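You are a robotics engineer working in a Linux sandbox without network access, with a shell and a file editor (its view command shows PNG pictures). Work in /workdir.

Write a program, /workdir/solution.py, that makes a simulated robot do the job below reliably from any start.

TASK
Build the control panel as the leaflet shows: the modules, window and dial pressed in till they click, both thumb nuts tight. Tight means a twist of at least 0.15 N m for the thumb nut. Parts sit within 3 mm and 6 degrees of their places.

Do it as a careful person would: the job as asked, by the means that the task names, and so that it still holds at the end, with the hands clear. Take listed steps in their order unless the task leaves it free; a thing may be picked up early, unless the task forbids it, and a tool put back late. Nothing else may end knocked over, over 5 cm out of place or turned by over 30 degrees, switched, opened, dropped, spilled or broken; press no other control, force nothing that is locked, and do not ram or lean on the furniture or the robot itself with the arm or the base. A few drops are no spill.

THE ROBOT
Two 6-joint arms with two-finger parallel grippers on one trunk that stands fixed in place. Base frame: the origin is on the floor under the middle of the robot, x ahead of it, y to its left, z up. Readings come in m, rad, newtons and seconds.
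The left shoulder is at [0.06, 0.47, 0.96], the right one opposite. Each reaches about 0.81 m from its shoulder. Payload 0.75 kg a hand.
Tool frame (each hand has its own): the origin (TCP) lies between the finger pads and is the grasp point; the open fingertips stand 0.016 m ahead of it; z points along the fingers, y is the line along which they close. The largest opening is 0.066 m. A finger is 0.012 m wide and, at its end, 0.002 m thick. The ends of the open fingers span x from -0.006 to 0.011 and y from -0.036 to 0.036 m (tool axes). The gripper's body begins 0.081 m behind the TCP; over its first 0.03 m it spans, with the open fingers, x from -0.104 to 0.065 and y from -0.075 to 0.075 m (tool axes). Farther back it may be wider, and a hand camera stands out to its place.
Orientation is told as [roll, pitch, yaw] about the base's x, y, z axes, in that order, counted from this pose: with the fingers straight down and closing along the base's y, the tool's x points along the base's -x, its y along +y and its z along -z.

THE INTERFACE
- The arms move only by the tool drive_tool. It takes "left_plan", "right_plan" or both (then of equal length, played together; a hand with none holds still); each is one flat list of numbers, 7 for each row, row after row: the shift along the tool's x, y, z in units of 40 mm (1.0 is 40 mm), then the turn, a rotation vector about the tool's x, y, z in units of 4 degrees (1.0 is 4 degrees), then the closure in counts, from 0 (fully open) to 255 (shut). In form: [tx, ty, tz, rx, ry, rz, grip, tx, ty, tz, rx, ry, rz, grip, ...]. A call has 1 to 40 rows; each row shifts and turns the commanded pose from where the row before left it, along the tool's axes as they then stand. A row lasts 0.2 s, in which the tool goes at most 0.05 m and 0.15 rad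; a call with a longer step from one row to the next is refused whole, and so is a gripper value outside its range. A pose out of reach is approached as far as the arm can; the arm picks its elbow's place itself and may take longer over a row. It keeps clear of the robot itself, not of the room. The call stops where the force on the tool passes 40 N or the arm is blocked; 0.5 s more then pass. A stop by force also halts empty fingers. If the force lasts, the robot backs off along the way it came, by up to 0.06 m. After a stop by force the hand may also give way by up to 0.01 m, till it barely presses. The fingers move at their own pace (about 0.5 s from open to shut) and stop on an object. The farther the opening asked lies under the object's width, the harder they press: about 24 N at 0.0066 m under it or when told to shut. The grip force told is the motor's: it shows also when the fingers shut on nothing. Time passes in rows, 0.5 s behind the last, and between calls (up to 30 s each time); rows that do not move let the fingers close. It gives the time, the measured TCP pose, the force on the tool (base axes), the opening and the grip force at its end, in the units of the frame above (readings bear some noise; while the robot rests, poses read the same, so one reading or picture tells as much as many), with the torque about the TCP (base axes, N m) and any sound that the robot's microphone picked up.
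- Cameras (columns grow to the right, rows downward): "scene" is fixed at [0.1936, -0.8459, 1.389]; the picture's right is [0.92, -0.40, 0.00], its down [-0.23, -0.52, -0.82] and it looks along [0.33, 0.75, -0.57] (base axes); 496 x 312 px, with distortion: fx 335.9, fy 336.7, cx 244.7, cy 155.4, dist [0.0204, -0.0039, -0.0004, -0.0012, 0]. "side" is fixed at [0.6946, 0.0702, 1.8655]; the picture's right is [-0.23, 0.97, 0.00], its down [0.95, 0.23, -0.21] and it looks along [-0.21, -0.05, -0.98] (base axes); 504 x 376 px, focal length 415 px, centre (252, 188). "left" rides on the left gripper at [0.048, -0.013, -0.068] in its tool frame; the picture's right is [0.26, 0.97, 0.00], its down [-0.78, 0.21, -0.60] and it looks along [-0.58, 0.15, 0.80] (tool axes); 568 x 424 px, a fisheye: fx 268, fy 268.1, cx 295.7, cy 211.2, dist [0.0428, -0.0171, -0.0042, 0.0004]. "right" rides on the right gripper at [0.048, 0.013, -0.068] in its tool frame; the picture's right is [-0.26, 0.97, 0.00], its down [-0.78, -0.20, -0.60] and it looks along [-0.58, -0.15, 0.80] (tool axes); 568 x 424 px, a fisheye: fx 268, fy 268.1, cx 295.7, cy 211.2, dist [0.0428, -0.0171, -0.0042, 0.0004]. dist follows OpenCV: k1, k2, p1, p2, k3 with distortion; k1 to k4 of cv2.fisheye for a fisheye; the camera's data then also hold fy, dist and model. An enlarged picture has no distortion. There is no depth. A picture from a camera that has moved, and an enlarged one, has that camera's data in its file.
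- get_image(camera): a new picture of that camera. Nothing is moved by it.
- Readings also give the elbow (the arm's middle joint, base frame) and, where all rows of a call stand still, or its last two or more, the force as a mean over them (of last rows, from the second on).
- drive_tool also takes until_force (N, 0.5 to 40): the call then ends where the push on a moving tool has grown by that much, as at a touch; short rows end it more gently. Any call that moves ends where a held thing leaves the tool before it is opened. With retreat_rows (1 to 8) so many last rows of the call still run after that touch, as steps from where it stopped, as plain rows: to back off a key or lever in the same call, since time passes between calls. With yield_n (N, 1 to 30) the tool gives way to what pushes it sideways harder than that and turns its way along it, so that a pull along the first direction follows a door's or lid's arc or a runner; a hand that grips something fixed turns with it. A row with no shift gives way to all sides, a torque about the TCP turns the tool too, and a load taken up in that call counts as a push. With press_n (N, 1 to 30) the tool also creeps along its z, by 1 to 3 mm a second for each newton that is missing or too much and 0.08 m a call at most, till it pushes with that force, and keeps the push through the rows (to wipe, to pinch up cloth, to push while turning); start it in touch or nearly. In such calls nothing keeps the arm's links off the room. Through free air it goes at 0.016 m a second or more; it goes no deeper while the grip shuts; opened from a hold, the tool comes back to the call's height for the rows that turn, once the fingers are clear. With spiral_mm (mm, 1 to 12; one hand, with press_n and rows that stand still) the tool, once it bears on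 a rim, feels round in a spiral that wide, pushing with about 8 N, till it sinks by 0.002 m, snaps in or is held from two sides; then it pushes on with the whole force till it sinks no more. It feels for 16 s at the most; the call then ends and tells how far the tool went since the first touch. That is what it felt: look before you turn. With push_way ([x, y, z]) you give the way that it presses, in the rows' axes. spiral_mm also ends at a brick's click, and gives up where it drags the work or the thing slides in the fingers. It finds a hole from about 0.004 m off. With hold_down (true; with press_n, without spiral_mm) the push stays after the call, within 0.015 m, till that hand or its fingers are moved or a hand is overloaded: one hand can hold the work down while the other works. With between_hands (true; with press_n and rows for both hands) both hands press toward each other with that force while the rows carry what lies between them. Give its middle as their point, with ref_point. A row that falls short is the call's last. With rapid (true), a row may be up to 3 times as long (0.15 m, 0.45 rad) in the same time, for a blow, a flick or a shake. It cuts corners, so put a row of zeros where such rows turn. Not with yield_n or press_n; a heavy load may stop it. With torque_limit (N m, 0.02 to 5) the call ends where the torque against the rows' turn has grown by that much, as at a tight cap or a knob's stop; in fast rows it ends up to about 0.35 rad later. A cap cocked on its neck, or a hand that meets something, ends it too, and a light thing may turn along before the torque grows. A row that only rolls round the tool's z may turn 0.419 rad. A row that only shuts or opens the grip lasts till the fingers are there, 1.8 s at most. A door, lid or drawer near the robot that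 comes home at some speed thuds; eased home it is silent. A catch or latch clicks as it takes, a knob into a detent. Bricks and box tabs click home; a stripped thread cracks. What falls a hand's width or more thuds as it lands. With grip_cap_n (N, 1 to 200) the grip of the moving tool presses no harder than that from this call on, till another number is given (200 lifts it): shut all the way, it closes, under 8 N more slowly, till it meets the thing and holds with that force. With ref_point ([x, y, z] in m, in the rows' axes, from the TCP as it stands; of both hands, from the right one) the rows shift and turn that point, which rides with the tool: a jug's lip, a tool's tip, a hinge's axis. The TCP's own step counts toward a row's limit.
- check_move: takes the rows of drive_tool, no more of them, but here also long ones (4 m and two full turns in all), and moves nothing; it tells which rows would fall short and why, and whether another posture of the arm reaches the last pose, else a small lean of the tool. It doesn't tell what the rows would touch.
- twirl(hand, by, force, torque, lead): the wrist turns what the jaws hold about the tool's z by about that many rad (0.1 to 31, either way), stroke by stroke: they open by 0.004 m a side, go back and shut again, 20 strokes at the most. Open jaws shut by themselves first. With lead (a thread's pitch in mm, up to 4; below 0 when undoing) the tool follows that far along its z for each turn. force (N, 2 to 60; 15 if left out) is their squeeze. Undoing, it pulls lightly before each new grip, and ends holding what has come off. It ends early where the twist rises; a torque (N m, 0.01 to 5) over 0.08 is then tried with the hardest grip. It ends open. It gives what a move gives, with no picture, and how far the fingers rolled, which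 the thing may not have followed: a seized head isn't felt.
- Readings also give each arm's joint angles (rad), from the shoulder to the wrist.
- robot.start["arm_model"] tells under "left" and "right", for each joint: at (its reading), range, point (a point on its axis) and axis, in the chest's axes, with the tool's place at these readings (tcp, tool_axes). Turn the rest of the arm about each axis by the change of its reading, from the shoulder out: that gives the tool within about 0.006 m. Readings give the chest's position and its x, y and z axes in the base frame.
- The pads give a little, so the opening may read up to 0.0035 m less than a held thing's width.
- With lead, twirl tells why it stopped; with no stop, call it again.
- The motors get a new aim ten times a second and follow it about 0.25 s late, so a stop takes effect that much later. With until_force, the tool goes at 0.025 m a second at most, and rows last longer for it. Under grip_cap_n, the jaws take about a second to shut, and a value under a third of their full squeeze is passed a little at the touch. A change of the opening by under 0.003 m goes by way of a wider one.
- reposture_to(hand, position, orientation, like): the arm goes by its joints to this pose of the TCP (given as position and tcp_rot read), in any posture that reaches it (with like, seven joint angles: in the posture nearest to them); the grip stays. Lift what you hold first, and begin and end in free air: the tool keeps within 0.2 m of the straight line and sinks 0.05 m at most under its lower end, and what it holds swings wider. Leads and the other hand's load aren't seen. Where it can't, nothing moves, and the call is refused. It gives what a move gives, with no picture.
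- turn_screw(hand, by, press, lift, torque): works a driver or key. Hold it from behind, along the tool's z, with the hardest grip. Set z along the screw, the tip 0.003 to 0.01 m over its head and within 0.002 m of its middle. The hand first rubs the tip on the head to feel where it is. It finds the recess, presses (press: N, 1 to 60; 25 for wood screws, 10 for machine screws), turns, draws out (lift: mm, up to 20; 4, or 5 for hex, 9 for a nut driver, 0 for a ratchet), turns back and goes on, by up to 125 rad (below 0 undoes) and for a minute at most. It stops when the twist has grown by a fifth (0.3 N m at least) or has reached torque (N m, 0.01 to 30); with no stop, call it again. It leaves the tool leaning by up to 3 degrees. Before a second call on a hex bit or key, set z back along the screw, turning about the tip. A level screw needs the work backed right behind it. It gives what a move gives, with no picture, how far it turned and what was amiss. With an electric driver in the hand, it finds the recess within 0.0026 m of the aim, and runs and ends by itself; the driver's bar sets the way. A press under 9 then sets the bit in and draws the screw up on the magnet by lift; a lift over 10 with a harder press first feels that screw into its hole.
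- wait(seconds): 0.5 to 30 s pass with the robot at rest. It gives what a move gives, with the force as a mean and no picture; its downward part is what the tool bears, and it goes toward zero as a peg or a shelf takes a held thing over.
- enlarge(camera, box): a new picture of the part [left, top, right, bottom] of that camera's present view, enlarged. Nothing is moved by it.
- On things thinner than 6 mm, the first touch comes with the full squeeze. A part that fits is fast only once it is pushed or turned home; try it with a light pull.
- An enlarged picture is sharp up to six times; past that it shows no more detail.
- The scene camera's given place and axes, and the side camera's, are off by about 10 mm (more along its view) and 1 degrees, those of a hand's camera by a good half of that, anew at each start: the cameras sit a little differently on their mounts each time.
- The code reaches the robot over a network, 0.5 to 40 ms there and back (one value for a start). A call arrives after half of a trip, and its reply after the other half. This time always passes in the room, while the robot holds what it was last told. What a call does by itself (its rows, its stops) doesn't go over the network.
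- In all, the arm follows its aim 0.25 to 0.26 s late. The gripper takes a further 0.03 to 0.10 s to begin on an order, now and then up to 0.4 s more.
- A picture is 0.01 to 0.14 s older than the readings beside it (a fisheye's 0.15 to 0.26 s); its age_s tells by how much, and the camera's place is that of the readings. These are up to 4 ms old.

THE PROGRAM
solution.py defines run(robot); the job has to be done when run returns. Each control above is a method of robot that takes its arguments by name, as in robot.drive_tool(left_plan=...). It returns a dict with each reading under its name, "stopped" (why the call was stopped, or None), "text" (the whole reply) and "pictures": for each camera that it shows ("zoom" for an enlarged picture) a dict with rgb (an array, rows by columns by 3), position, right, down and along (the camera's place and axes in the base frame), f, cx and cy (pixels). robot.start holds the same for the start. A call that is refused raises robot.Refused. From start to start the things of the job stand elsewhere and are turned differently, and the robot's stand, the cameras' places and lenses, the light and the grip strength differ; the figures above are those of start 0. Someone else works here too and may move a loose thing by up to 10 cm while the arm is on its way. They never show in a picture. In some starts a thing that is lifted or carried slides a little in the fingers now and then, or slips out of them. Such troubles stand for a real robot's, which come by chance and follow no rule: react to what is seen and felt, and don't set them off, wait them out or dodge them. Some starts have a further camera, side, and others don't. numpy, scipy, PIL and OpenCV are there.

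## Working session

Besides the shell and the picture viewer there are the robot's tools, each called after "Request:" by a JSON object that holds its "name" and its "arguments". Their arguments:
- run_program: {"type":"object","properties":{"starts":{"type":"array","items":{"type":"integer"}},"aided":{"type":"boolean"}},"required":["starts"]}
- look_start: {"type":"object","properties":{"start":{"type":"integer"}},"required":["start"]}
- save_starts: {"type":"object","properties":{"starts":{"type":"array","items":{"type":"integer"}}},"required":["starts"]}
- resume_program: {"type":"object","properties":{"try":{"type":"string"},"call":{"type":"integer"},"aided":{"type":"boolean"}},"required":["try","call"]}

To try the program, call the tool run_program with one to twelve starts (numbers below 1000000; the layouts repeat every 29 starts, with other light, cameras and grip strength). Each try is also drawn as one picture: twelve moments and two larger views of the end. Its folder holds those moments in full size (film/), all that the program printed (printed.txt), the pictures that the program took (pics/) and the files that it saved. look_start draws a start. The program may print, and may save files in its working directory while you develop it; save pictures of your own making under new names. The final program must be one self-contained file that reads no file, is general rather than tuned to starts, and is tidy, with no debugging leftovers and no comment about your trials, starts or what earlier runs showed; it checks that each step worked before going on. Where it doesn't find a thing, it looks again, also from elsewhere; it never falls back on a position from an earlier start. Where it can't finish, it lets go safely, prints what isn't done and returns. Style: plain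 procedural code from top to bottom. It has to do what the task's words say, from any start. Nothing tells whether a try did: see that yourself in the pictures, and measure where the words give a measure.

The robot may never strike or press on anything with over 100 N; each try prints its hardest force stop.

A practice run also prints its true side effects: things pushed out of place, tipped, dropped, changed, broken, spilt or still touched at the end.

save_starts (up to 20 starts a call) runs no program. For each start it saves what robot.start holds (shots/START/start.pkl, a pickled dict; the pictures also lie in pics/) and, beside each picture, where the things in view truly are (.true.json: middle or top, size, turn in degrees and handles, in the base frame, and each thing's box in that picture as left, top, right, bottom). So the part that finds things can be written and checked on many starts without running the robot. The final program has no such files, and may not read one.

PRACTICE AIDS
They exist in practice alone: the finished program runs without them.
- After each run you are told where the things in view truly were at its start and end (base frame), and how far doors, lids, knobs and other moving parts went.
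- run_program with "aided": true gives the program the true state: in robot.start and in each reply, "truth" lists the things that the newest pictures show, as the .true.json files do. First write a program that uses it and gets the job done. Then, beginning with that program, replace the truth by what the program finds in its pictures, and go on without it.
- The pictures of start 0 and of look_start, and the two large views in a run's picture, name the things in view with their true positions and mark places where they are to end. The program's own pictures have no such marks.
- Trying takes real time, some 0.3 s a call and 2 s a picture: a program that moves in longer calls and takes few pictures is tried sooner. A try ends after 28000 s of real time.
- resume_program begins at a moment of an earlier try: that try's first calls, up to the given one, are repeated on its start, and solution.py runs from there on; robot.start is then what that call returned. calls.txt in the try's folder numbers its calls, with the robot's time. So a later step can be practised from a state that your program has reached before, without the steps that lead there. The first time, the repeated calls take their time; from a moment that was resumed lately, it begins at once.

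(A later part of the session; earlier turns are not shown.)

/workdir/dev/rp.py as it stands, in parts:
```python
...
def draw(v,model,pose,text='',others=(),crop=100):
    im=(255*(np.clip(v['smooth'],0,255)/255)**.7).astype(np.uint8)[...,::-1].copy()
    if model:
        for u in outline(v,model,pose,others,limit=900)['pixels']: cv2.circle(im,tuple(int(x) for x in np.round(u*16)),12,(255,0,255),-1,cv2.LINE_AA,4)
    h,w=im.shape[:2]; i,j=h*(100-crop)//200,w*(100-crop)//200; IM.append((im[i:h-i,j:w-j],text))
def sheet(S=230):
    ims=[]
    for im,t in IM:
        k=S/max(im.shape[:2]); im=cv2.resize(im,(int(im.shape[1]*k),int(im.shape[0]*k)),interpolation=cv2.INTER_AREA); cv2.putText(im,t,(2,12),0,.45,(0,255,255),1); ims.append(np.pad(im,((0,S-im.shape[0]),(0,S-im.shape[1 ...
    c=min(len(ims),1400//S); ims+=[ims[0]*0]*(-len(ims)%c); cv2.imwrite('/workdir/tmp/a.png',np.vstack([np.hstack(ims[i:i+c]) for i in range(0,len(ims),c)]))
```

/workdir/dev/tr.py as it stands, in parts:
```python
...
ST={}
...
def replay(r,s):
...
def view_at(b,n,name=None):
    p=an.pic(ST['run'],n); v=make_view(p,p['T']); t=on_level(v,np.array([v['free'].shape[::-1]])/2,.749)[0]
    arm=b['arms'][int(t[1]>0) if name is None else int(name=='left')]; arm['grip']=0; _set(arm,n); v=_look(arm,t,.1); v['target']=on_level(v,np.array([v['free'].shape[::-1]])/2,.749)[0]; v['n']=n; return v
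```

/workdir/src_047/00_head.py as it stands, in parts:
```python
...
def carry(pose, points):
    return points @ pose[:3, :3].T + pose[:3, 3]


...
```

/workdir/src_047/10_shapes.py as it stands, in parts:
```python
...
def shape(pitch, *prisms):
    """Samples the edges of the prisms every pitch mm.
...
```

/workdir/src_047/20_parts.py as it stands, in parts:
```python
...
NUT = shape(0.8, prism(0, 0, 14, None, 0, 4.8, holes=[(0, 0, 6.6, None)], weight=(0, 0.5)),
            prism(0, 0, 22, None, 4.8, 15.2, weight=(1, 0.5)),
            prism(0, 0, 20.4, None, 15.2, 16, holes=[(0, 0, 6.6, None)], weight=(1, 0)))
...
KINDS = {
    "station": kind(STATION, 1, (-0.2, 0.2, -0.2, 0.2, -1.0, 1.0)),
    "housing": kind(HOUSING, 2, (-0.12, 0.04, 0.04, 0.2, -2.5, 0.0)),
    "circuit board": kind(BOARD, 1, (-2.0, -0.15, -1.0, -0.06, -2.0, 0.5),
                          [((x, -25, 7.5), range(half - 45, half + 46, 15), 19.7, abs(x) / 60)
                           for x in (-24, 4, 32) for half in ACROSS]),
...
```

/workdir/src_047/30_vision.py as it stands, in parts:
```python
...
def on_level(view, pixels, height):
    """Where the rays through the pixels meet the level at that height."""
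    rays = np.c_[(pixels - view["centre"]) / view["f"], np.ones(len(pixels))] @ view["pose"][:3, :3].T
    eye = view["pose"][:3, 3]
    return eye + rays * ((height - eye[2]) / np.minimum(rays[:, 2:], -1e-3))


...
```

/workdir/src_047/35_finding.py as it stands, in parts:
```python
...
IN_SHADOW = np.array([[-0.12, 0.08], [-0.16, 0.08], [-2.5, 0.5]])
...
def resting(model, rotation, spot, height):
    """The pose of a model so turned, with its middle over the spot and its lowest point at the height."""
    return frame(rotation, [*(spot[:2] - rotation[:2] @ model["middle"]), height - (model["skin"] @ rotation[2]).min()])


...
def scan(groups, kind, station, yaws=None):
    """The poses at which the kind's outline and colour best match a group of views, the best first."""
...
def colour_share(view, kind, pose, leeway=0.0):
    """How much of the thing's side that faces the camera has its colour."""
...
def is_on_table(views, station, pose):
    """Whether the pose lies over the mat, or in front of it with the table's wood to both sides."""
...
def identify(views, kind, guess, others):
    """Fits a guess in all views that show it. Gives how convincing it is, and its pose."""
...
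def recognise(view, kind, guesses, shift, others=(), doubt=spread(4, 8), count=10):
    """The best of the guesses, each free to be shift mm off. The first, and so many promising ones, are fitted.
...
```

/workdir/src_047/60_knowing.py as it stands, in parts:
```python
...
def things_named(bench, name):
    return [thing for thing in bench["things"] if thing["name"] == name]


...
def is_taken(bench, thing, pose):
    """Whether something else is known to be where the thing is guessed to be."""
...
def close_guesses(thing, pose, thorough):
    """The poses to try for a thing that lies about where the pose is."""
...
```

```bash
cd /workdir; cat src/20_parts.py | sed -n 1,140p; cat dev/rp.py; cat dev/mt.py
```

```text
# ---------------------------------------------------------------- the kit
# A part's x runs along the panel to the right, its y to the back, its z up from its foot.

BUTTON_SPOTS = [(-24, -25), (4, -25), (32, -25), (60, -25), (94, -25), (100, 22)]
POST_SPOTS = [(-138, 0), (138, 0)]


def socket(x, y, width, depth, top):
    outer = (width + 5.7, None) if depth is None else (width + 5.35, depth + 5.35)
    inner = (width + 0.8, None if depth is None else depth + 0.8)
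    return prism(x, y, *outer, 2, top, holes=[(x, y, *inner)], shade=1, weight=(1, 0.3))


def chamfered(width, height, chamfer):
    return (prism(0, 0, width, None, chamfer, height - chamfer),
            prism(0, 0, width - 2 * chamfer, None, 0, chamfer, weight=(0, 0.3)),
            prism(0, 0, width - 2 * chamfer, None, height - chamfer, height, weight=(0.3, 0)))


def digit(x):
    return prism(x, 0.3, 12.4, 16.5, 17.95, 17.95, holes=[(x, 4.3, 9.6, 5.8), (x, -3.3, 9.6, 6.5)], shade=1,
                 weight=(0.5, 0))


STATION = shape(
    3,
    prism(0, 22, 897, 500, -9, 0, weight=(0.3, 0)),
    *[prism(x, y, 23, None, 0, 6, holes=[(x, y, 15, None)]) for x in (-310, -260, -210) for y in (-27.7, 27.7)],
    *[prism(x, -137, 8, 80, 0, 9) for x in (-98, 81)], *[prism(247.5, y, 112, 8, 0, 9) for y in (-132, 57.5)])
HOUSING = shape(
    2,
    prism(0, 0, 306, 102, 0, 19.5, holes=[(0, 0, 300, 96)]), prism(0, 0, 300, 96, 0, 3, weight=(0.3, 0)),
    *[prism(x, 0, 3, 92, 3, 8, shade=1, weight=(0.5, 0)) for x in (-80, 0, 80)],
    *[prism(x, y, width, None, foot, top, bevel) for x, y in POST_SPOTS
      for width, foot, top, bevel in ((18, 3, 8, 0), (12, 8, 30, 1.2), (5.7, 30, 45, 1))])
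BOARD = shape(
    2,
    prism(0, 0, 296, 92, 0, 2, holes=[(x, y, 13, None) for x, y in POST_SPOTS], weight=(1, 0)),
    *[socket(x, y, 14, None, 11.9) for x, y in BUTTON_SPOTS],
    socket(-54, -29, 14, None, 5.9), socket(124, -28, 18, 12, 6.7), socket(32, 20, 80, 30, 6.7),
    socket(-85, 0, 28, 28, 6.7), socket(-122, 27, 20, 15, 6.7), socket(-122, -27, 20, 15, 6.7),
    prism(-35, 18, 26, 24, 2, 19, 0.6), prism(128, 34, 8, None, 2, 12, 0.6), prism(-58, 37, 8, None, 2, 12, 0.6))
FASCIA = shape(
    2,
    prism(0, 0, 306, 102, 10, 13, weight=(1, 0),
          holes=[(-85, 0, 41.3, None), (32, 20, 71.4, 23.5), *[(x, y, 6.6, None) for x, y in POST_SPOTS],
                 *[(x, y, 15.3, None) for x, y in BUTTON_SPOTS]]),
    prism(0, 0, 306, 102, 0, 10, holes=[(0, 0, 300, 96)], weight=(0, 0.3)))
SELECTOR = shape(1, prism(0, 0, 28, 28, 0, 12, 0.6), prism(0, 0, 6, None, 12, 35.2),
                 prism(0, 0, 4.4, None, 35.2, 36, weight=(0.5, 0)))
DISPLAY = shape(1.5, prism(0, 0, 80, 30, 0, 18, 0.6), prism(0, -10, 70.6, 2.1, 17.95, 17.95, shade=1),
                digit(-19.4), digit(0.4), digit(17.4))
BUZZER = shape(0.7, *chamfered(14, 15, 1), prism(0, 0, 3.1, None, 14.97, 14.97, shade=1, weight=(2, 0)))
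PLUG = shape(1, prism(0, 0, 18, 12, 0, 17, 0.6))
RELAY = shape(1, prism(0, 0, 20, 15, 0, 16, 0.6))
BUTTON = shape(0.8, *chamfered(14, 30, 1.5))
RING = shape(1, prism(0, 0, 37, None, 0, 1.5, holes=[(0, 0, 8.3, None)], weight=(0, 0)),
             prism(0, 0, 40, None, 1.5, 8.5, holes=[(0, 0, 6.8, None)]),
             prism(0, 0, 37, None, 8.5, 10, holes=[(0, 0, 8.3, None)], weight=(0.5, 0)))
RINGED_SELECTOR = shape(1, *SELECTOR["solids"],
                        *[dict(body, foot=body["foot"] + 12 * MM, top=body["top"] + 12 * MM) for body in RING["solids"]])
NUT = shape(0.8, prism(0, 0, 14, None, 0, 4.8, holes=[(0, 0, 6.6, None)], weight=(0, 0.5)),
            prism(0, 0, 22, None, 4.8, 15.2, weight=(1, 0.5)),
            prism(0, 0, 20.4, None, 15.2, 16, holes=[(0, 0, 6.6, None)], weight=(1, 0)))
DIAL = shape(1.5, prism(0, 0, 45.9, None, 0, 18.1, weight=(0.7, 1)), prism(0, 0, 42, None, 18.1, 20, weight=(0.2, 0)))
WINDOW = shape(1.5, prism(0, 0, 70, 22, 0, 3, weight=(0, 0)), prism(0, 0, 80, 32, 3, 10.7, holes=[(0, 0, 71.4, 23)]))
LANE = shape(20, prism(0, 0, 326, 122, 0, 20))
LEAFLET = shape(20, prism(0, 150, 440, 300, -4, 0))
RACK_CORNER = frame(None, np.array([600, 0, 0]) * MM)
LEAFLET_STAND = frame(turn(60 * DEG * X), np.array([-30, 116, 0]) * MM)


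def kind(model, folds, colour, pinches=(), ups=(Z,), reversible=False):
    """A kind of thing. It looks the same in so many turns about its z, or in all if folds is 0.

    colour bounds its redness, blueness and lightness, as logarithms against the mat's.
    A pinch is a place to grip it: middle, the closing line's angles from its y, width, drawback.
    ups are the axes that may point upward while it lies about. A reversible thing looks the same upside down.
    """
    alike = np.array([frame(turn(Z * yaw)) for yaw in np.linspace(0, 2 * np.pi, folds or 24, endpoint=False)])
    return {"model": model, "folds": folds, "colour": np.reshape(colour, (3, 2)), "pinches": pinches, "ups": ups,
            "reversible": reversible, "alike": alike}


def box_pinches(width, depth, height):
    return [((0, 0, height), (90, 270), width, 0), ((0, 0, height), ACROSS, depth, 0)]


ACROSS, ANY_WAY = (0, 180), range(0, 360, 15)
PALE_GREY = (-0.04, 0.04, 0.035, 0.12, -1.0, 1.2)
BUTTON_PINCHES = [((0, 0, 20), ANY_WAY, 14, 0)]
KINDS = {
    "station": kind(STATION, 1, (-0.2, 0.2, -0.2, 0.2, -1.0, 1.0)),
    "housing": kind(HOUSING, 2, (-0.12, 0.04, 0.04, 0.2, -2.5, 0.0)),
    "circuit board": kind(BOARD, 1, (-2.0, -0.15, -1.0, -0.06, -2.0, 0.5),
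                          [((x, -25, 7.5), range(half - 45, half + 46, 15), 19.7, abs(x) / 60)
                           for x in (-24, 4, 32) for half in ACROSS]),
    "fascia": kind(FASCIA, 1, (0.0, 0.06, -0.03, 0.05, -0.2, 1.2),
                   [((x, y, 10), ACROSS, width, drawback + x / 40)
                    for x in (13, 30) for y, width, drawback in ((41.4, 19.3, 0), (-21.4, 59.3, 1))]),
    "selector switch": kind(SELECTOR, 4, (0.225, 0.6, -0.7, -0.05, -1.8, 0.4),
                            box_pinches(28, 28, 10) + [((0, 0, z), ANY_WAY, 6, z / 10 - 1) for z in (20, 29)], (Z, X)),
    "display": kind(DISPLAY, 1, (-0.25, 0.04, 0.04, 0.25, -3.5, 0.1),
                    [((x, 0, 13), ACROSS, 30, abs(x) / 25) for x in (-20, 0, 20)], (Z, Y)),
    "buzzer": kind(BUZZER, 0, (-0.14, 0.07, -0.01, 0.15, -3.5, -0.1), [((0, 0, 11.5), ANY_WAY, 14, 0)], (Z, X)),
    "coding plug": kind(PLUG, 2, (0.35, 0.85, -2.0, -0.17, -1.8, 0.7), box_pinches(18, 12, 12.5), (Z, X, Y), True),
    "relay": kind(RELAY, 2, (-2.0, -0.04, 0.22, 1.2, -2.0, 0.7), box_pinches(20, 15, 12), (Z, X, Y), True),
    "grey button": kind(BUTTON, 0, PALE_GREY, BUTTON_PINCHES, (Z, X), True),
    "green button": kind(BUTTON, 0, (-2.0, -0.3, -1.2, -0.18, -1.5, 0.8), BUTTON_PINCHES, (Z, X), True),
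    "red button": kind(BUTTON, 0, (0.35, 2.0, -0.28, 0.15, -2.5, 0.5), BUTTON_PINCHES, (Z, X), True),
    "light ring": kind(RING, 0, (-0.16, -0.04, 0.05, 0.16, -0.7, 1.2), [((0, 0, 5.5), ANY_WAY, 40, 0)], (Z,), True),
    "switch with its ring": kind(RINGED_SELECTOR, 4, (-0.16, 0.6, -0.7, 0.16, -1.8, 1.2), [((0, 0, 29), ANY_WAY, 6, 0)]),
    "thumb nut": kind(NUT, 0, (-0.01, 0.2, -0.15, 0.11, -2.0, 1.2), [((0, 0, 9), ANY_WAY, 22, 0)], (Z, X)),
    "dial": dict(kind(DIAL, 0, PALE_GREY, [((0, 0, 11), ANY_WAY, 46, 0)]), alike=np.eye(4)[None]),
    "window": kind(WINDOW, 2, (-0.25, 0.06, -0.08, 0.2, -3.5, -0.6),
                   [((x, 0, 7.5), ACROSS, 32, abs(x) / 25) for x in (-20, 0, 20)]),
}
# These have no mark on any face, and two of their sides are only a millimetre apart.
BLOCKS = ("coding plug", "relay")

# The leaflet's steps: the part, and its seat in the housing's frame in mm.
STEPS = [
    ("circuit board", (0, 0, 8)),
    ("selector switch", (-85, 0, 10)), ("display", (32, 20, 10)),
    ("buzzer", (-54, -29, 10)), ("coding plug", (124, -28, 10)), ("relay", (-122, 27, 10)), ("relay", (-122, -27, 10)),
    *[(colour + " button", (x, y, 10)) for colour, (x, y) in zip(["grey"] * 4 + ["green", "red"], BUTTON_SPOTS)],
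    ("light ring", (-85, 0, 22)),
    ("fascia", (0, 0, 20)),
    *[("thumb nut", (x, y, 33)) for x, y in POST_SPOTS],
    ("dial", (-85, 0, 34)), ("window", (32, 20, 30)),
]
# replay helpers: from rp import * ; view(run,n), state(run,n), draw(), sheet()
import sys; sys.path.insert(0,'/workdir/dev')
import an,glob,pickle,types
from an import callpic,rundir,load
globals().update(an.lib()); U=np.repeat([MM,DEG],3); np.set_printoptions(precision=1,suppress=True,linewidth=200)
G=fit.__globals__; G['note']=lambda *a:None; G['show']=lambda *a:None; G['U']=U
def state(run,n):
    fs=sorted(glob.glob(rundir(run)+'/state*.pkl')); f=([fs[0]]+[f for f in fs if int(f[-8:-4])<=n])[-1]; b=pickle.load(open(f,'rb'))
    b['things']=[dict(KINDS[t['name']],**t) for t in b['things']]; return b
def full(b):
    K=b['station']; F=b['fixtures']=ground(K,MAP_SPOTS).astype(np.float32); stamp(F,STATION,K); stamp(F,LEAFLET,K@LEAFLET_STAND); return b
def view_of(run,n):
    p=callpic(run,n); L=an._L[run]; name=L[n][1]['camera']; a=[a for a in state(run,n)['arms'] if a['name']==name][0]
    r=[c[2] for c in L[:n] if 'left_position' in c[2]][-1]; a.setdefault('sounds',[]); take_readings(a,r)
    a['robot']=types.SimpleNamespace(enlarge=lambda **k:{'pictures':{'zoom':p}}); v=look(a,[.5,0,.75],.1); v['target']=on_level(v,np.array([v['free'].shape[::-1]])/2,.757)[0]; v['arm']=a; return v
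def shown(run):
    o={}
    with open(rundir(run)+'/shown.pkl','rb') as f:
        while True:
            try: n,k,p,ot,s=pickle.load(f); o[n]=(k,p,[(KINDS[a]['model'],b) for a,b in ot],s)
            except EOFError: return o
IM=[]
def draw(v,model,pose,text='',others=(),crop=100):
    im=(255*(np.clip(v['smooth'],0,255)/255)**.7).astype(np.uint8)[...,::-1].copy()
    if model:
        for u in outline(v,model,pose,others,limit=900)['pixels']: cv2.circle(im,tuple(int(x) for x in np.round(u*16)),12,(255,0,255),-1,cv2.LINE_AA,4)
    h,w=im.shape[:2]; i,j=h*(100-crop)//200,w*(100-crop)//200; IM.append((im[i:h-i,j:w-j],text))
def sheet(S=230):
    ims=[]
    for im,t in IM:
        k=S/max(im.shape[:2]); im=cv2.resize(im,(int(im.shape[1]*k),int(im.shape[0]*k)),interpolation=cv2.INTER_AREA); cv2.putText(im,t,(2,12),0,.45,(0,255,255),1); ims.append(np.pad(im,((0,S-im.shape[0]),(0,S-im.shape[1]),(0,0))))
    c=min(len(ims),1400//S); ims+=[ims[0]*0]*(-len(ims)%c); cv2.imwrite('/workdir/tmp/a.png',np.vstack([np.hstack(ims[i:i+c]) for i in range(0,len(ims),c)]))
import sys,cv2,numpy as np
d='/workdir/runs/%03d_start%s/pics/'%(int(sys.argv[1]),sys.argv[2]); ims=[]; S=170
for n in sys.argv[3:]:
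    im=cv2.imread(d+'%03d_zoom.png'%int(n)); k=S/max(im.shape[:2]); im=cv2.resize(im,(int(im.shape[1]*k),int(im.shape[0]*k)),interpolation=cv2.INTER_AREA); im=(255*(im/255)**.7).astype(np.uint8)
    cv2.putText(im,n,(2,12),0,.45,(0,255,255),1); ims.append(np.pad(im,((0,S-im.shape[0]),(0,S-im.shape[1]),(0,0))))
c=min(len(ims),8); ims+=[ims[0]*0]*(-len(ims)%c); cv2.imwrite('/workdir/tmp/a.png',np.vstack([np.hstack(ims[i:i+c]) for i in range(0,len(ims),c)]))
```

```bash
cd /workdir; python3 dev/mt.py 47 264 686 725 798 802; ls runs/047_start264/pics | wc -l
```

```text
584
```

```bash
cd /workdir; cat > tmp/s2.py <<'E'
import sys; sys.path.insert(0,'/workdir/dev')
from tr import *
b=replay(47,264)
K=KINDS['thumb nut']; th=things_named(b,'thumb nut')[0]; th['handled']=True
for t in b['things']: t['pose']=None
for n in (686,725,1028,1072,1152,1306):
    v=view_at(b,n)
    f=scan([[v]],K,b['station'])
    print(n,v['target']*1e3)
    for s,p in f[:6]:
        m=carry(p,NUT['middle']); sup,p2=identify([v],th,p,[])
        print('   ',round(s,2),m*1e3,'up',round(p[2,2],1),'sup',round(sup,2),'col',round(colour_share(v,th,p2),2),'taken',is_taken(b,th,p),'table',is_on_table([v],b['station'],p))
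    draw(v,NUT,f[0][1],str(n))
sheet(450)
E
python3 tmp/s2.py
```

```text
686 [367.1   6.4 749. ]
    0.85 [489.6  71.  758.8] up 0.0 sup 0.69 col 0.38 taken False table True
    0.81 [489.6  83.  758.8] up 0.0 sup 0.58 col 0.43 taken False table True
    0.8 [489.6 109.  758.8] up 0.0 sup 0.6 col 0.46 taken False table True
    0.8 [489.6 123.  758.8] up 0.0 sup 0.57 col 0.42 taken False table True
    0.79 [273.6  29.  749.8] up 0.0 sup 0.72 col 0.77 taken False table False
    0.77 [498.6 120.  758.8] up 0.0 sup 0.99 col 0.97 taken False table True
725 [362.6  56.7 749. ]
    0.77 [487.9 151.  758.8] up 0.0 sup 0.73 col 0.6 taken False table True
    0.77 [487.9  71.  758.8] up 0.0 sup 0.83 col 0.56 taken False table True
    0.77 [487.9 101.  758.8] up 0.0 sup 0.71 col 0.6 taken False table True
    0.77 [382.9  51.  755.8] up 1.0 sup 1.0 col 0.72 taken False table True
    0.74 [495.9 185.  758.8] up 0.0 sup 1.09 col 0.99 taken False table True
    0.73 [480.9 185.  758.8] up 0.0 sup 1.1 col 0.82 taken False table True
1028 [369.3   6.2 749. ]
    0.73 [432.5 134.4 758.8] up 0.0 sup 0.93 col 0.81 taken False table True
    0.72 [274.5  32.4 749.8] up 0.0 sup 1.1 col 0.97 taken False table False
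    0.72 [497.5 102.4 758.8] up 0.0 sup 0.73 col 0.57 taken False table True
    0.71 [275.5  -4.6 749.8] up 0.0 sup 1.12 col 0.97 taken False table False
    0.7 [380.5  46.4 755.8] up 1.0 sup 1.05 col 0.67 taken False table True
    0.7 [465.5 110.4 758.8] up 0.0 sup 1.0 col 1.0 taken False table True
1072 [363.   56.9 749. ]
    0.77 [491.3 103.3 758.8] up 0.0 sup 0.78 col 0.64 taken False table True
    0.76 [385.3  52.3 755.8] up 1.0 sup 0.98 col 0.69 taken False table True
    0.75 [463.3 163.3 758.8] up 0.0 sup 1.19 col 1.0 taken False table True
    0.75 [486.3 167.3 755.8] up 1.0 sup 0.96 col 0.24 taken False table True
    0.74 [439.3 185.3 758.8] up 0.0 sup 1.28 col 0.88 taken False table True
    0.73 [381.3  44.3 755.8] up 1.0 sup 1.04 col 0.64 taken False table True
1152 [386.5  88.2 749. ]
    0.76 [385.7  51.3 755.8] up 1.0 sup 1.05 col 0.75 taken False table True
    0.75 [513.7 100.3 758.8] up 0.0 sup 0.8 col 0.72 taken False table True
    0.74 [455.7 106.3 758.8] up 0.0 sup 0.9 col 0.71 taken False table True
    0.72 [503.7 101.3 758.8] up 0.0 sup 0.8 col 0.72 taken False table True
    0.7 [463.7 105.3 758.8] up 0.0 sup 0.83 col 0.73 taken False table True
    0.7 [471.7 104.3 758.8] up 0.0 sup 0.82 col 0.71 taken False table True
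1306 [367.6   4.5 749. ]
    0.72 [495.1 102.  758.8] up 0.0 sup 0.76 col 0.63 taken False table True
    0.72 [279.1  35.  749.8] up 0.0 sup 1.13 col 0.86 taken False table True
    0.72 [279.1  -3.  749.8] up 0.0 sup 1.07 col 0.85 taken False table True
    0.71 [381.1  45.  755.8] up 1.0 sup 1.08 col 0.68 taken False table True
    0.71 [279.1   5.  749.8] up 0.0 sup 1.08 col 0.82 taken False table True
    0.71 [279.1  21.  749.8] up 0.0 sup 1.16 col 0.83 taken False table True
```

View /workdir/tmp/a.png

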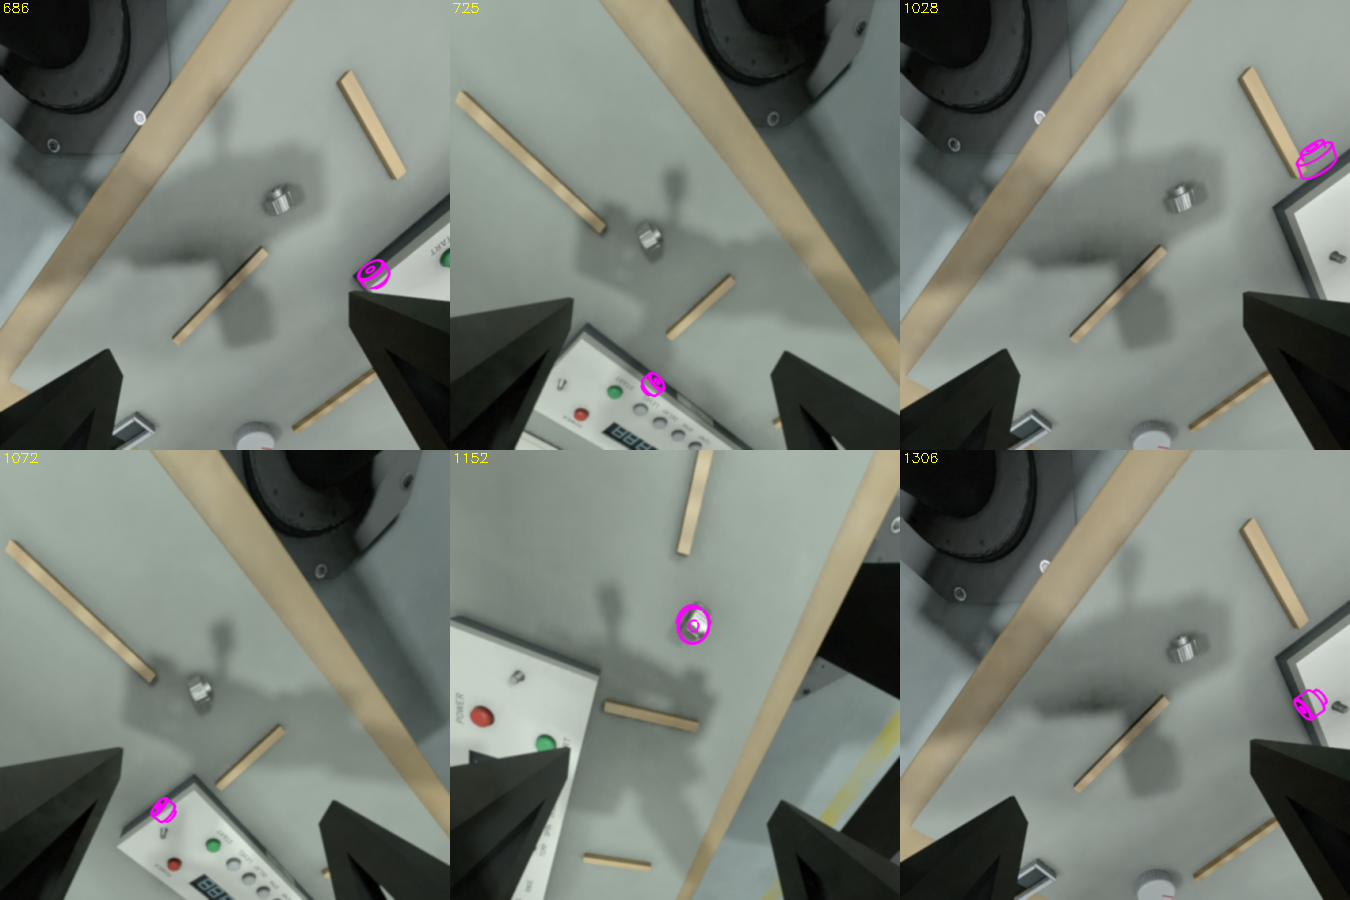

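```bash
cd /workdir; cat > tmp/s3.py <<'E'
import sys; sys.path.insert(0,'/workdir/dev')
from tr import *
b=replay(47,264)
th=things_named(b,'thumb nut')[0]; th['handled']=True
for n in [n for n in ST['all'] if 695<n<725 or 776<n<812]:
    v=view_at(b,n)
    pose=resting(NUT,np.eye(3),v['target'],.749)
    s,p=recognise(v,th,close_guesses(th,pose,False),12,[])
    s2,p2=recognise(v,th,close_guesses(th,pose,True),15,[],count=30)
    print(n,v['target']*1e3,round(s,2),round(p[2,2],2),round(s2,2),round(p2[2,2],2))
    draw(v,NUT,p2 if s2>s+.06 else p,str(n))
sheet(200)
E
python3 tmp/s3.py
```

```text
699 [486.4 232.7 749. ] 0.35 -0.07 0.58 0.28
702 [488.4 233.3 749. ] 0.37 -0.1 0.53 -0.41
706 [487.1 227.4 749. ] 0.42 -0.06 0.42 -0.06
709 [491.5 229.3 749. ] 0.32 -0.12 0.53 -0.6
712 [485.8 192.8 749. ] 0.34 -0.06 0.58 -0.27
715 [487.6 193.8 749. ] 0.36 -0.1 0.72 -0.37
719 [486.5 187.1 749. ] 0.5 -0.06 0.5 -0.06
722 [491.1 189.  749. ] 0.34 -0.11 0.61 -0.51
779 [ 567.  -221.3  749. ] 0.81 1.0 0.81 1.0
782 [ 568.  -221.6  749. ] 0.79 1.0 0.79 1.0
786 [ 596.  -211.6  749. ] 0.4 0.06 0.4 0.06
789 [380.6  38.4 749. ] 0.36 -0.09 0.36 0.23
798 [373.9  23.5 749. ] 0.8 1.0 0.8 1.0
802 [365.6  34.2 749. ] 0.77 1.0 0.77 1.0
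806 [358.4  15.4 749. ] 0.41 -0.05 0.41 -0.05
809 [593.  355.4 749. ] 0.41 0.26 0.48 0.35
810 [527.6 366.5 749. ] 0.65 0.24 0.66 0.22
```

View /workdir/tmp/a.png

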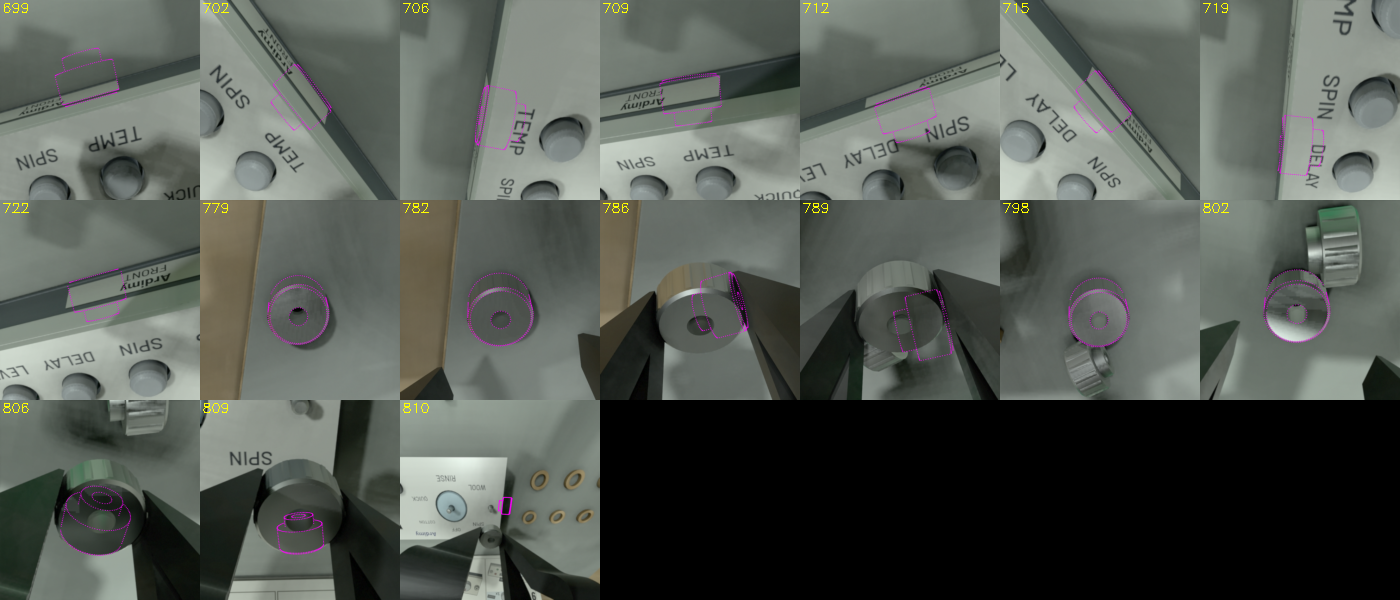

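```bash
cd /workdir; cat > tmp/s3.py <<'E'
import sys; sys.path.insert(0,'/workdir/dev')
from tr import *
b=replay(47,264)
th=things_named(b,'thumb nut')[0]; th['handled']=True
for n,px in ((798,(.44,.83)),(802,(.68,.22))):
  v=view_at(b,n)
  t=on_level(v,np.array([v['free'].shape[::-1]])*px,.76)[0]
  for d in ([0,0,0],[.005,-.004,0],[-.004,-.005,0]):
    pose=resting(NUT,np.eye(3),t+d,.748)
    s,p=recognise(v,th,close_guesses(th,pose,False),12,[])
    s2,p2=recognise(v,th,close_guesses(th,pose,True),15,[],count=130)
    print(n,t*1e3,round(s,2),round(p[2,2],2),round(s2,2),round(p2[2,2],2),colour_share(v,th,p2,IN_SHADOW))
    draw(v,NUT,p2 if s2>s+.06 else p,str(n))
sheet(330)
E
python3 tmp/s3.py; cat src/70_handling.py
```

```text
798 [393.9  37.5 760. ] 0.58 0.09 0.58 0.09 1.0
798 [393.9  37.5 760. ] 0.57 0.08 0.58 0.1 1.0
798 [393.9  37.5 760. ] 0.58 0.09 0.81 1.0 1.0
802 [383.5  50.2 760. ] 0.74 -0.0 0.75 0.02 0.7763157894736842
802 [383.5  50.2 760. ] 0.86 0.0 0.86 0.0 0.723623509992633
802 [383.5  50.2 760. ] 0.75 0.0 0.87 0.01 0.7400645791438588


# ---------------------------------------------------------------- picking up and putting down

def smooth(share):
    share = np.clip(share, 0, 1)
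    return share * share * (3 - 2 * share)


def ease_down(arm, pose):
    """Goes over the pose and eases down to it."""
    if not arm["in step"]:
        get_in_step(arm)
    start = tool_pose(arm)
    way = difference(shifted(pose, 0.5 * MM * Z), start)
    times = np.linspace(0, 1, 4 + int(np.linalg.norm(way[:3]) / (5 * MM) + np.linalg.norm(way[3:]) / 0.06))[1:]
    shares = [np.where(np.arange(6) == 2, smooth((time - 0.1) / 0.9), smooth(time / 0.5)) for time in times]
    push(arm, [(nudged(start, share * way), np.zeros(3)) for share in shares])


def approach(arm, pose, tolerance, lever=0):
    """Eases down to the pose, and corrects its aim till it is within the tolerance.

    That holds for points as far from the tool as the lever, too. Both are in mm.
    """
    aim, blocked = pose, 0
    ease_down(arm, aim)
    for grace in np.arange(0, 0.6, 0.1):
        miss, yaw = difference(pose, tool_pose(arm))[:3] / MM, difference(pose, tool_pose(arm))[5]
        note("  approach", miss, yaw / DEG, np.round(arm["lag"] * 1e3))
        if max(np.hypot(*miss[:2]), abs(yaw) * lever) < tolerance + grace and abs(miss[2]) < 1.3 + 2 * grace:
            return
        blocked += miss[2] < -3.5
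        if blocked > 2:
            raise RuntimeError("something is in the way")
        if np.hypot(*miss[:2]) > 3.5 or miss[2] > 1.3 or pose[2, 2] > -0.7:
            aim = shifted(aim, np.clip(miss, -3, 3) * [0.15, 0.15, 0.25] * MM)
            move(arm, shifted(tool_pose(arm), max(miss[2] + 8, 5) * MM * Z))
            ease_down(arm, aim)
        else:
            steer(arm, np.clip(miss, -5, [5, 5, 0]) * MM, yaw)


def relax(arm, rest=0):
    """Leaves the tool where it is, each joint's command in the middle of its play."""
    drive(arm, [arm["angles"] + play_of(arm, tool_pose(arm)).mean(0)], rest)


def lift(arm, height, rest=0):
    pose = tool_pose(arm)
    move(arm, shifted(pose, 2 * MM * Z), shifted(pose, 0.3 * height * Z), shifted(pose, height * Z), pace=0.4, rest=rest)


def lift_off(arm):
    """Takes the load off the fingertips by the shoulder alone, so that they don't scrape."""
    lag = arm["lag"].copy()
    lag[1] = play_of(arm, tool_pose(arm))[0, 1] - 0.008
    drive(arm, [arm["angles"] + lag])


def reach_for(bench, thing, choice):
    """Brings the open fingers to the thing, after a last look at it from just above."""
    arm = choice["arm"]
    set_gap(arm, max(choice["gap"], 0.025))
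    travel(bench, arm, shifted(thing["pose"] @ choice["reach"], 0.035 * Z))
    if thing["seat"] is not None:
        seen = sight_panel(bench, look(arm, carry(thing["pose"] @ choice["reach"], PAD), 0.12))
    else:
        target = carry(thing["pose"] @ choice["reach"], PAD) if is_large(thing) else middle_of(thing)
        view, others = look(arm, target, min(thing["model"]["radius"], 0.1) + 0.02), neighbours(bench, thing, thing["pose"])
        score, pose = recognise(view, thing, [shifted(thing["pose"], z * MM * Z) for z in (0, -3, 3)], 9, others)
        note(" hover", score, difference(pose, thing["pose"]) / U)
        show(view, thing["model"], pose, others, score)
        seen = score > (0.68 if is_large(thing) else 0.5)
        thing["pose"] = pose if seen else thing["pose"]
    if not seen:
        raise RuntimeError(f"the {thing['name']} isn't where it was")
    set_gap(arm, choice["gap"])
    approach(arm, thing["pose"] @ choice["reach"], 1.2)


def grasp(bench, thing, choice):
    arm = choice["arm"]
    reach_for(bench, thing, choice)
    set_gap(arm, 0)
    drive(arm, [], 3)
    note(" gap", arm["gap"] / MM, choice["width"] / MM)
    if not choice["width"] - 4 * MM < arm["gap"] < choice["width"] + 6 * MM:
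        release(bench, arm, choice["gap"])
        raise RuntimeError(f"the fingers missed the {thing['name']}")


def release(bench, arm, gap):
    """Opens the fingers where they are, and lifts them clear."""
    hold, bench["hold"] = bench["hold"], None
    relax(arm)
    if hold:
        hold["thing"]["pose"] = tool_pose(arm) @ inverse(hold["grip"])
    set_gap(arm, gap)
    drive(arm, [], 3)
    lift(arm, 0.035)


def gauge(bench, thing):
    """Tells by the fingers' opening whether a block stands or lies."""
    side = BLOCKS.index(thing["name"])
    thing["pose"] = min((tipped(thing, thing["pose"], angle) for angle in (0, 90)), key=lambda pose: abs(pose[2, side]))
    target = dict(thing, pinches=thing["pinches"][side::2])
    choice = best_grip(bench, target, np.zeros((2, 1)), danger_zones(height_map(bench, [thing])))
    if choice["cost"] < 15:
        grasp(bench, thing, choice)
        misses = np.abs(thing["model"]["size"] - choice["arm"]["gap"] - PADS_GIVE)
        release(bench, choice["arm"], choice["gap"])
        note(" gauge", misses / MM)
        if misses[2] < misses[side]:
            thing["pose"] = tipped(thing, thing["pose"], -90)


def check_hold(bench):
    """Measures how the thing lies in the fingers. It may slide and pivot between the pads, and seldom cants."""
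    hold = bench["hold"]
    arm, thing = hold["arm"], hold["thing"]
    if arm["gap"] < hold["width"] - 4 * MM:
        raise RuntimeError(f"the {thing['name']} has slipped out of the fingers")
    pad = carry(tool_pose(arm), PAD)
    target = pad if is_large(thing) else carry(tool_pose(arm) @ inverse(hold["grip"]), thing["model"]["middle"])
    view = look(arm, target, min(thing["model"]["radius"], 0.1) + 0.012)
    tool, score, pose = tool_pose(arm), -1, None
    axes = np.kron(np.eye(2), tool[:3, :3])
    for enough, most_pitch, most_cant in ((0.72, 5, 0), (0.66, 50, 0), (0, 45, 30)):
        angles = sorted(np.mgrid[-most_cant:most_cant + 1:5, -most_pitch:most_pitch + 1:5, :1].reshape(3, -1).T * DEG,
                        key=np.linalg.norm)
        guesses = [tool @ pivoted(angle) @ inverse(hold["grip"]) for angle in angles]
        doubt = spread(4, 8) if most_cant or is_large(thing) else spread([4, 1, 4], [0.7, 5, 0.7])
        result = recognise(view, thing, guesses, 4 + most_pitch / 10, (), axes @ doubt @ axes.T)
        note(" hold", result[0], difference(inverse(tool) @ result[1], inverse(hold["grip"])) / U)
        if result[0] > score + 0.07:
            score, pose = result
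        if score > enough:
            break
    show(view, thing["model"], pose, (), score)
    if score < (0.6 if is_large(thing) else 0.42):
        raise RuntimeError(f"the {thing['name']} can't be made out between the fingers")
    thing["pose"], hold["grip"] = pose, inverse(pose) @ tool


def set_down(bench, pose):
    """Puts the held thing down at about that pose."""
    hold = bench["hold"]
    arm, tool = hold["arm"], pose @ hold["grip"]
    move(arm, shifted(tool, 8 * MM * Z), shifted(tool, 4 * MM * Z), shifted(tool, -MM * Z), pace=0.15, rest=1)
    for _ in range(3):
        before = tool_pose(arm)
        move(arm, shifted(before, -3 * MM * Z))
        if before[2, 3] - tool_pose(arm)[2, 3] < 1.2 * MM:
            break
    note(" set down", difference(tool_pose(arm), tool) / U)
    release(bench, arm, opening(hold["width"], 7))


def let_go(bench):
    """Ends a try that went wrong: puts down what is held, and lifts the hands clear."""
    hold = bench["hold"]
    if hold:
        arm, thing = hold["arm"], hold["thing"]
        thing["pose"] = tool_pose(arm) @ inverse(hold["grip"])
        try:
            relax(arm, rest=2)
            if arm["gap"] > 3 * MM:
                pose = best_stopover(bench, hold)[1]
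                travel(bench, arm, shifted(pose @ hold["grip"], 0.02 * Z))
                set_down(bench, pose)
            else:
                middle = middle_of(thing)
                thing["pose"] = resting(thing["model"], thing["pose"][:3, :3], middle, height_map(bench, [thing])[cells(middle)])
        except RuntimeError:
            release(bench, arm, opening(hold["width"], 5))
        bench["hold"] = None
    for arm in bench["arms"]:
        if tool_pose(arm)[2, 3] < bench["station"][2, 3] + 0.06:
            lift(arm, 0.04)


# ---------------------------------------------------------------- fitting parts to their seats

# How far above its seat a part first meets the socket or the peg that it goes into or over, in mm.
ENTRY = {"circuit board": 22, "selector switch": 4.7, "display": 4.7, "buzzer": 3.9, "coding plug": 4.7, "relay": 4.7,
         "grey button": 9.9, "green button": 9.9, "red button": 9.9, "light ring": 24, "fascia": 15, "thumb nut": 12,
         "dial": 12, "window": 3, "switch with its ring": 23}
ON_SHAFT = ("light ring", "dial")
# The parts that are let go so many mm above their seats, to slide down by themselves.
LET_GO = {"light ring": 19.5, "thumb nut": 6.5}
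# Where a small part is tried on its seat after each look, in mm toward the shoulder and sideways.
TRIES = [[(0, 0), (1.7, 0), (-1.7, 0)], [(0, 0), (0.8, 1.7), (0.8, -1.7), (3.3, 0)],
         [(-1, 1.7), (-1, -1.7), (-3.3, 0), (2.6, 1.7), (2.6, -1.7)]]
CLICKING = ("selector switch", "display", "buzzer", "coding plug", "relay", "window", "dial")


def height_over(hold, goal):
    """How far the held thing is above the goal, in mm."""
    return ((tool_pose(hold["arm"]) @ inverse(hold["grip"]))[2, 3] - goal[2, 3]) / MM


def sink(bench, goal, tool, enough):
    """Lowers the part bit by bit to enough mm over the goal, wriggling it where it is held up. Gives the height reached."""
    hold = bench["hold"]
    arm, name = hold["arm"], hold["thing"]["name"]
    step, radius, load, patience = ((3, 1.2, 1, 3) if is_large(hold["thing"]) else
                                    (1.2, 0, 0, 0) if name in ON_SHAFT else (1.8, 0.8, 1.1, 3))
    height, held_up, stalls = height_over(hold, goal), 0, 0
    while height > enough and stalls <= patience and not has_clicked(bench):
        tool = frame(tool[:3, :3], np.where([height < ENTRY[name] - 2] * 2 + [True], tool_pose(arm)[:3, 3], tool[:3, 3]))
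        if stalls:
            angles = np.linspace(0, 2 * np.pi, 4 + 2 * stalls)
            push(arm, [(shifted(tool, (radius * stalls * way - step * Z) * MM), stalls * (0.2 * way - load * Z))
                       for way in [*np.c_[np.cos(angles), np.sin(angles), 0 * angles], np.zeros(3)]], 1)
        else:
            miss = 0.8 * difference(tool, tool_pose(arm)) * (height > ENTRY[name] - 0.5)
            steer(arm, miss[:3] - step * MM * Z, miss[5])
        before, height = height, height_over(hold, goal)
        note("  down", stalls, difference(tool_pose(arm) @ inverse(hold["grip"]), goal)[:3] / MM - ENTRY[name] * Z)
        held_up = max(held_up + 0.8 * step - (before - height), 0)
        stalls = stalls + 1 if before - height < 0.6 and held_up > np.clip(height - ENTRY[name] + 1.5, 2, 4) else 0
    return height


def feel_in(bench, goal, tries, enough):
    """Tries the part on its seat here and there, till it goes in, and lowers it to enough mm over the goal."""
    hold = bench["hold"]
    arm, name, large = hold["arm"], hold["thing"]["name"], is_large(hold["thing"])
    inward = toward_shoulder(arm, goal[:3, 3])
    hover = ENTRY[name] + (4.5 if large else 2.8 if name in ON_SHAFT else 2.5)
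    for k, (x, y) in enumerate(tries):
        tool = shifted(goal @ hold["grip"], (x * inward + y * np.cross(Z, inward) + hover * Z) * MM)
        if k:
            lift_off(arm)
            lift(arm, (max(hover - height_over(hold, goal), 3) + 3) * MM)
        elif name == "circuit board":
            approach(arm, shifted(tool, 16 * MM * Z), 1.2)
        approach(arm, tool, 0.7, 200 * large)
        height = sink(bench, goal, tool, enough)
        note(" try", name, x, y, "lean", int(np.arccos(-tool[2, 2]) / DEG), height - ENTRY[name], bench["sounds"])
        if height <= max(enough, 0.4 * ENTRY[name], 1.75) or has_clicked(bench):
            return True
    return False


def slip_on_shaft(bench, goal):
    """Lets the dial go right over the shaft's tip, since any side force would lever the selector switch out."""
    hold = bench["hold"]
    arm = hold["arm"]
    tool = aim = shifted(goal @ hold["grip"], (ENTRY["dial"] + 2) * MM * Z)
    for tolerance in np.linspace(0.5, 1.1, 16) * MM:
        ease_down(arm, aim)
        if "pop" in bench["sounds"]:
            raise RuntimeError("the selector switch has come loose")
        miss = difference(tool, tool_pose(arm))
        note("  approach", miss[:3] / MM, miss[5] / DEG, np.round(arm["lag"] * 1e3))
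        if np.hypot(*miss[:2]) < tolerance and miss[2] > -2.5 * tolerance:
            set_gap(arm, opening(hold["width"], 3))
            drive(arm, [], 2)
            return True
        aim = nudged(aim, 0.25 * miss)
        move(arm, shifted(tool_pose(arm), (miss[2] + 9 * MM) * Z))
    return False


def clicks_missing(bench):
    """How many parts have yet to click: a part snaps as it goes home, and pops if it comes out again."""
    return max(0, len(bench["sounds"]) - 2 * bench["sounds"].count("snap"))


def has_clicked(bench):
    return "due" in bench["sounds"] and not clicks_missing(bench)


def tap(bench, thing):
    """Presses a part in its seat with the fingertips, ever harder till it is heard. They straddle the selector's shaft."""
    straddling = thing["model"] is SELECTOR
    ring = [ring for ring in things_named(bench, "light ring") if straddling and is_near(ring, middle_of(thing), 0.01)]
    top = (12 + 10 * len(ring)) * MM if straddling else thing["model"]["size"][2]
    target = dict(thing, pinches=[((0, 0, top / MM + 4), ANY_WAY, 9 * straddling, 0)], failed=[])
    choice = best_grip(bench, target, np.zeros((2, 1)), danger_zones(height_map(bench, [thing, *ring])))
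    note(" tap", thing["name"], choice["cost"])
    if choice["cost"] >= 80:
        raise RuntimeError(f"there is no way to press the {thing['name']}")
    arm, reach = choice["arm"], choice["reach"]
    # The soft arm pushes outward as it pushes down, so its way slants inward.
    way = (0.35 * toward_shoulder(arm, middle_of(thing)) - Z) * MM
    lowest = carry(reach, np.array([4 - np.clip(50 * reach[2, 0], -5, 5), 0, 15]) * MM)
    reach = shifted(reach, top * Z - lowest - 7 * way @ thing["pose"][:3, :3])
    heard = len(bench["sounds"])
    reach_for(bench, thing, dict(choice, reach=reach, gap=18 * MM * straddling))
    push(arm, [(shifted(tool_pose(arm), 1.5 * way), np.zeros(3))])
    step = np.linalg.solve(chain(arm, arm["angles"])[1], np.r_[way, 0, 0, 0])
    for size in [0.8] * 16 + [2] * 5:
        if len(bench["sounds"]) == heard:
            drive(arm, [arm["angles"] + arm["lag"] + size * step])
            note("  press", difference(tool_pose(arm), thing["pose"] @ reach)[:3] / MM - 7 * way / MM, np.round(arm["lag"] * 1e3))
    lift_off(arm)
    lift(arm, 0.035)


def goals_of(bench, thing, seat):
    """The poses in which the thing sits right on the seat."""
    return bench["things"][0]["pose"] @ seat @ thing["alike"]


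def hover_over(thing, goal, grip, height=32):
    """The tool's pose so many mm over the seat's entry, drawn back till the camera sees the seat past the part."""
    tool = goal @ grip
    return shifted(tool, ((ENTRY[thing["name"]] + height) * Z - 0.4 * height * unit(tool[:3, 0] * [1, 1, 0])) * MM)


def take_aim(bench, seat, which):
    """Looks at the held part and past it at the panel. Gives the part's goal."""
    arm, thing = bench["hold"]["arm"], bench["hold"]["thing"]
    check_hold(bench)
    if not is_large(thing) and not sight_panel(bench, look(arm, goals_of(bench, thing, seat)[0][:3, 3], 0.11)):
        raise RuntimeError("the panel isn't where it was")
    return goals_of(bench, thing, seat)[which]


def put_in_seat(bench, seat, which):
    """Brings the held part into its seat, and presses it home."""
    hold = bench["hold"]
    arm, thing = hold["arm"], hold["thing"]
    name = thing["name"]
    for attempt, tries in enumerate(TRIES[1:2] if is_large(thing) else TRIES):
        over = hover_over(thing, goals_of(bench, thing, seat)[which], hold["grip"])
        if attempt:
            lift(arm, 0.015)
            move(arm, over, rest=2)
        else:
            travel(bench, arm, over)
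        goal = take_aim(bench, seat, which)
        if slip_on_shaft(bench, goal) if name == "dial" else feel_in(bench, goal, tries, LET_GO.get(name, 0.5)):
            break
        truth(arm, name)
    else:
        raise RuntimeError(f"the {name} doesn't go into its seat")
    release(bench, arm, opening(hold["width"], 3))
    if name in ON_SHAFT:
        thing["pose"] = goal
    truth(arm, name)


def bear_down(bench, thing, seat):
    """Grips a large part that is held up on the posts, and wriggles it down."""
    choice = best_grip(bench, thing, np.zeros((2, 1)), danger_zones(height_map(bench)))
    note(" bear down", choice["cost"])
    if choice["cost"] < 80:
        grasp(bench, thing, choice)
        bench["hold"] = dict(choice, thing=thing, stops=[])
        try:
            sink(bench, levelled(bench, thing["pose"], seat), tool_pose(choice["arm"]), 0.5)
        finally:
            release(bench, choice["arm"], opening(choice["width"], 3))


def is_on_panel(bench, thing, margin=0.018):
    return (np.abs(carry(inverse(bench["things"][0]["pose"]), middle_of(thing))) < HOUSING["size"] / 2 + margin)[:2].all()


def plan_grip(bench, thing, goals):
    thing["origin"] = thing["pose"]
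    choice, stops = plan_route(bench, thing, goals)
    if choice["cost"] >= 80:
        raise RuntimeError(f"there is no way to grip the {thing['name']}")
    note(" plan", choice["arm"]["name"], choice["cost"], "lean", np.arccos(min(1, -(thing["pose"] @ choice["reach"])[2, 2])) / DEG, "width", choice["width"] / MM, "stretch", stretch(choice["arm"], thing["pose"] @ choice["reach"]) / MM)
    return dict(choice, thing=thing, stops=stops)


def pick_up(bench, hold):
    """Grips and lifts the thing. The grip counts as failed till the thing has been put down well."""
    thing = hold["thing"]
    thing["failed"].append((thing["pose"] @ hold["reach"])[:3, :3])
    grasp(bench, thing, hold)
    thing["handled"], bench["hold"] = True, hold
    lift(hold["arm"], 0.03, 2)
    check_hold(bench)


def put_down(bench, pose):
    hold = bench["hold"]
    travel(bench, hold["arm"], shifted(pose @ hold["grip"], 0.02 * Z))
    check_hold(bench)
    set_down(bench, pose)
    hold["thing"]["failed"].pop()


def put_aside(bench, thing):
    """Takes the thing to a free place on the mat."""
    hold = plan_grip(bench, thing, thing["pose"][None])
    pick_up(bench, hold)
    put_down(bench, best_stopover(bench, hold)[1])


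def carry_toward_seat(bench, thing, seat):
    """Takes the part into its seat, or to the next stopover on the way."""
    on_mat = thing["pose"][2, 2] > 0.98 and abs(thing["pose"][2, 3] - bench["station"][2, 3]) < 2.5 * MM
    if thing["name"] in BLOCKS and (thing["handled"] or not on_mat):
        gauge(bench, thing)
    hold = plan_grip(bench, thing, goals_of(bench, thing, seat))
    arm, goal = hold["arm"], goals_of(bench, thing, seat)[0]
    hides_panel = is_large(thing) and is_on_panel(bench, thing)
    if is_large(thing) and not hides_panel and strain(arm, goal @ hold["grip"]) < 15:
        set_gap(arm, FULL_GAP)
        travel(bench, arm, hover_over(thing, goal, hold["grip"], 110))
        if not sight_panel(bench, look(arm, goal[:3, 3], 0.2)):
            find_panel(bench)
    pick_up(bench, hold)
    zones = danger_zones(height_map(bench, [thing]))
    (cost,), (which,) = seating_costs(arm, thing, goals_of(bench, thing, seat), hold["grip"][None], [hold["width"]], zones)
    detour, pose = best_stopover(bench, hold)
    note(" seat cost", cost, "detour", detour)
    if cost < detour + 1.5 and not hides_panel:
        put_in_seat(bench, seat, which)
        thing["failed"].pop()
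    else:
        put_down(bench, pose)
```

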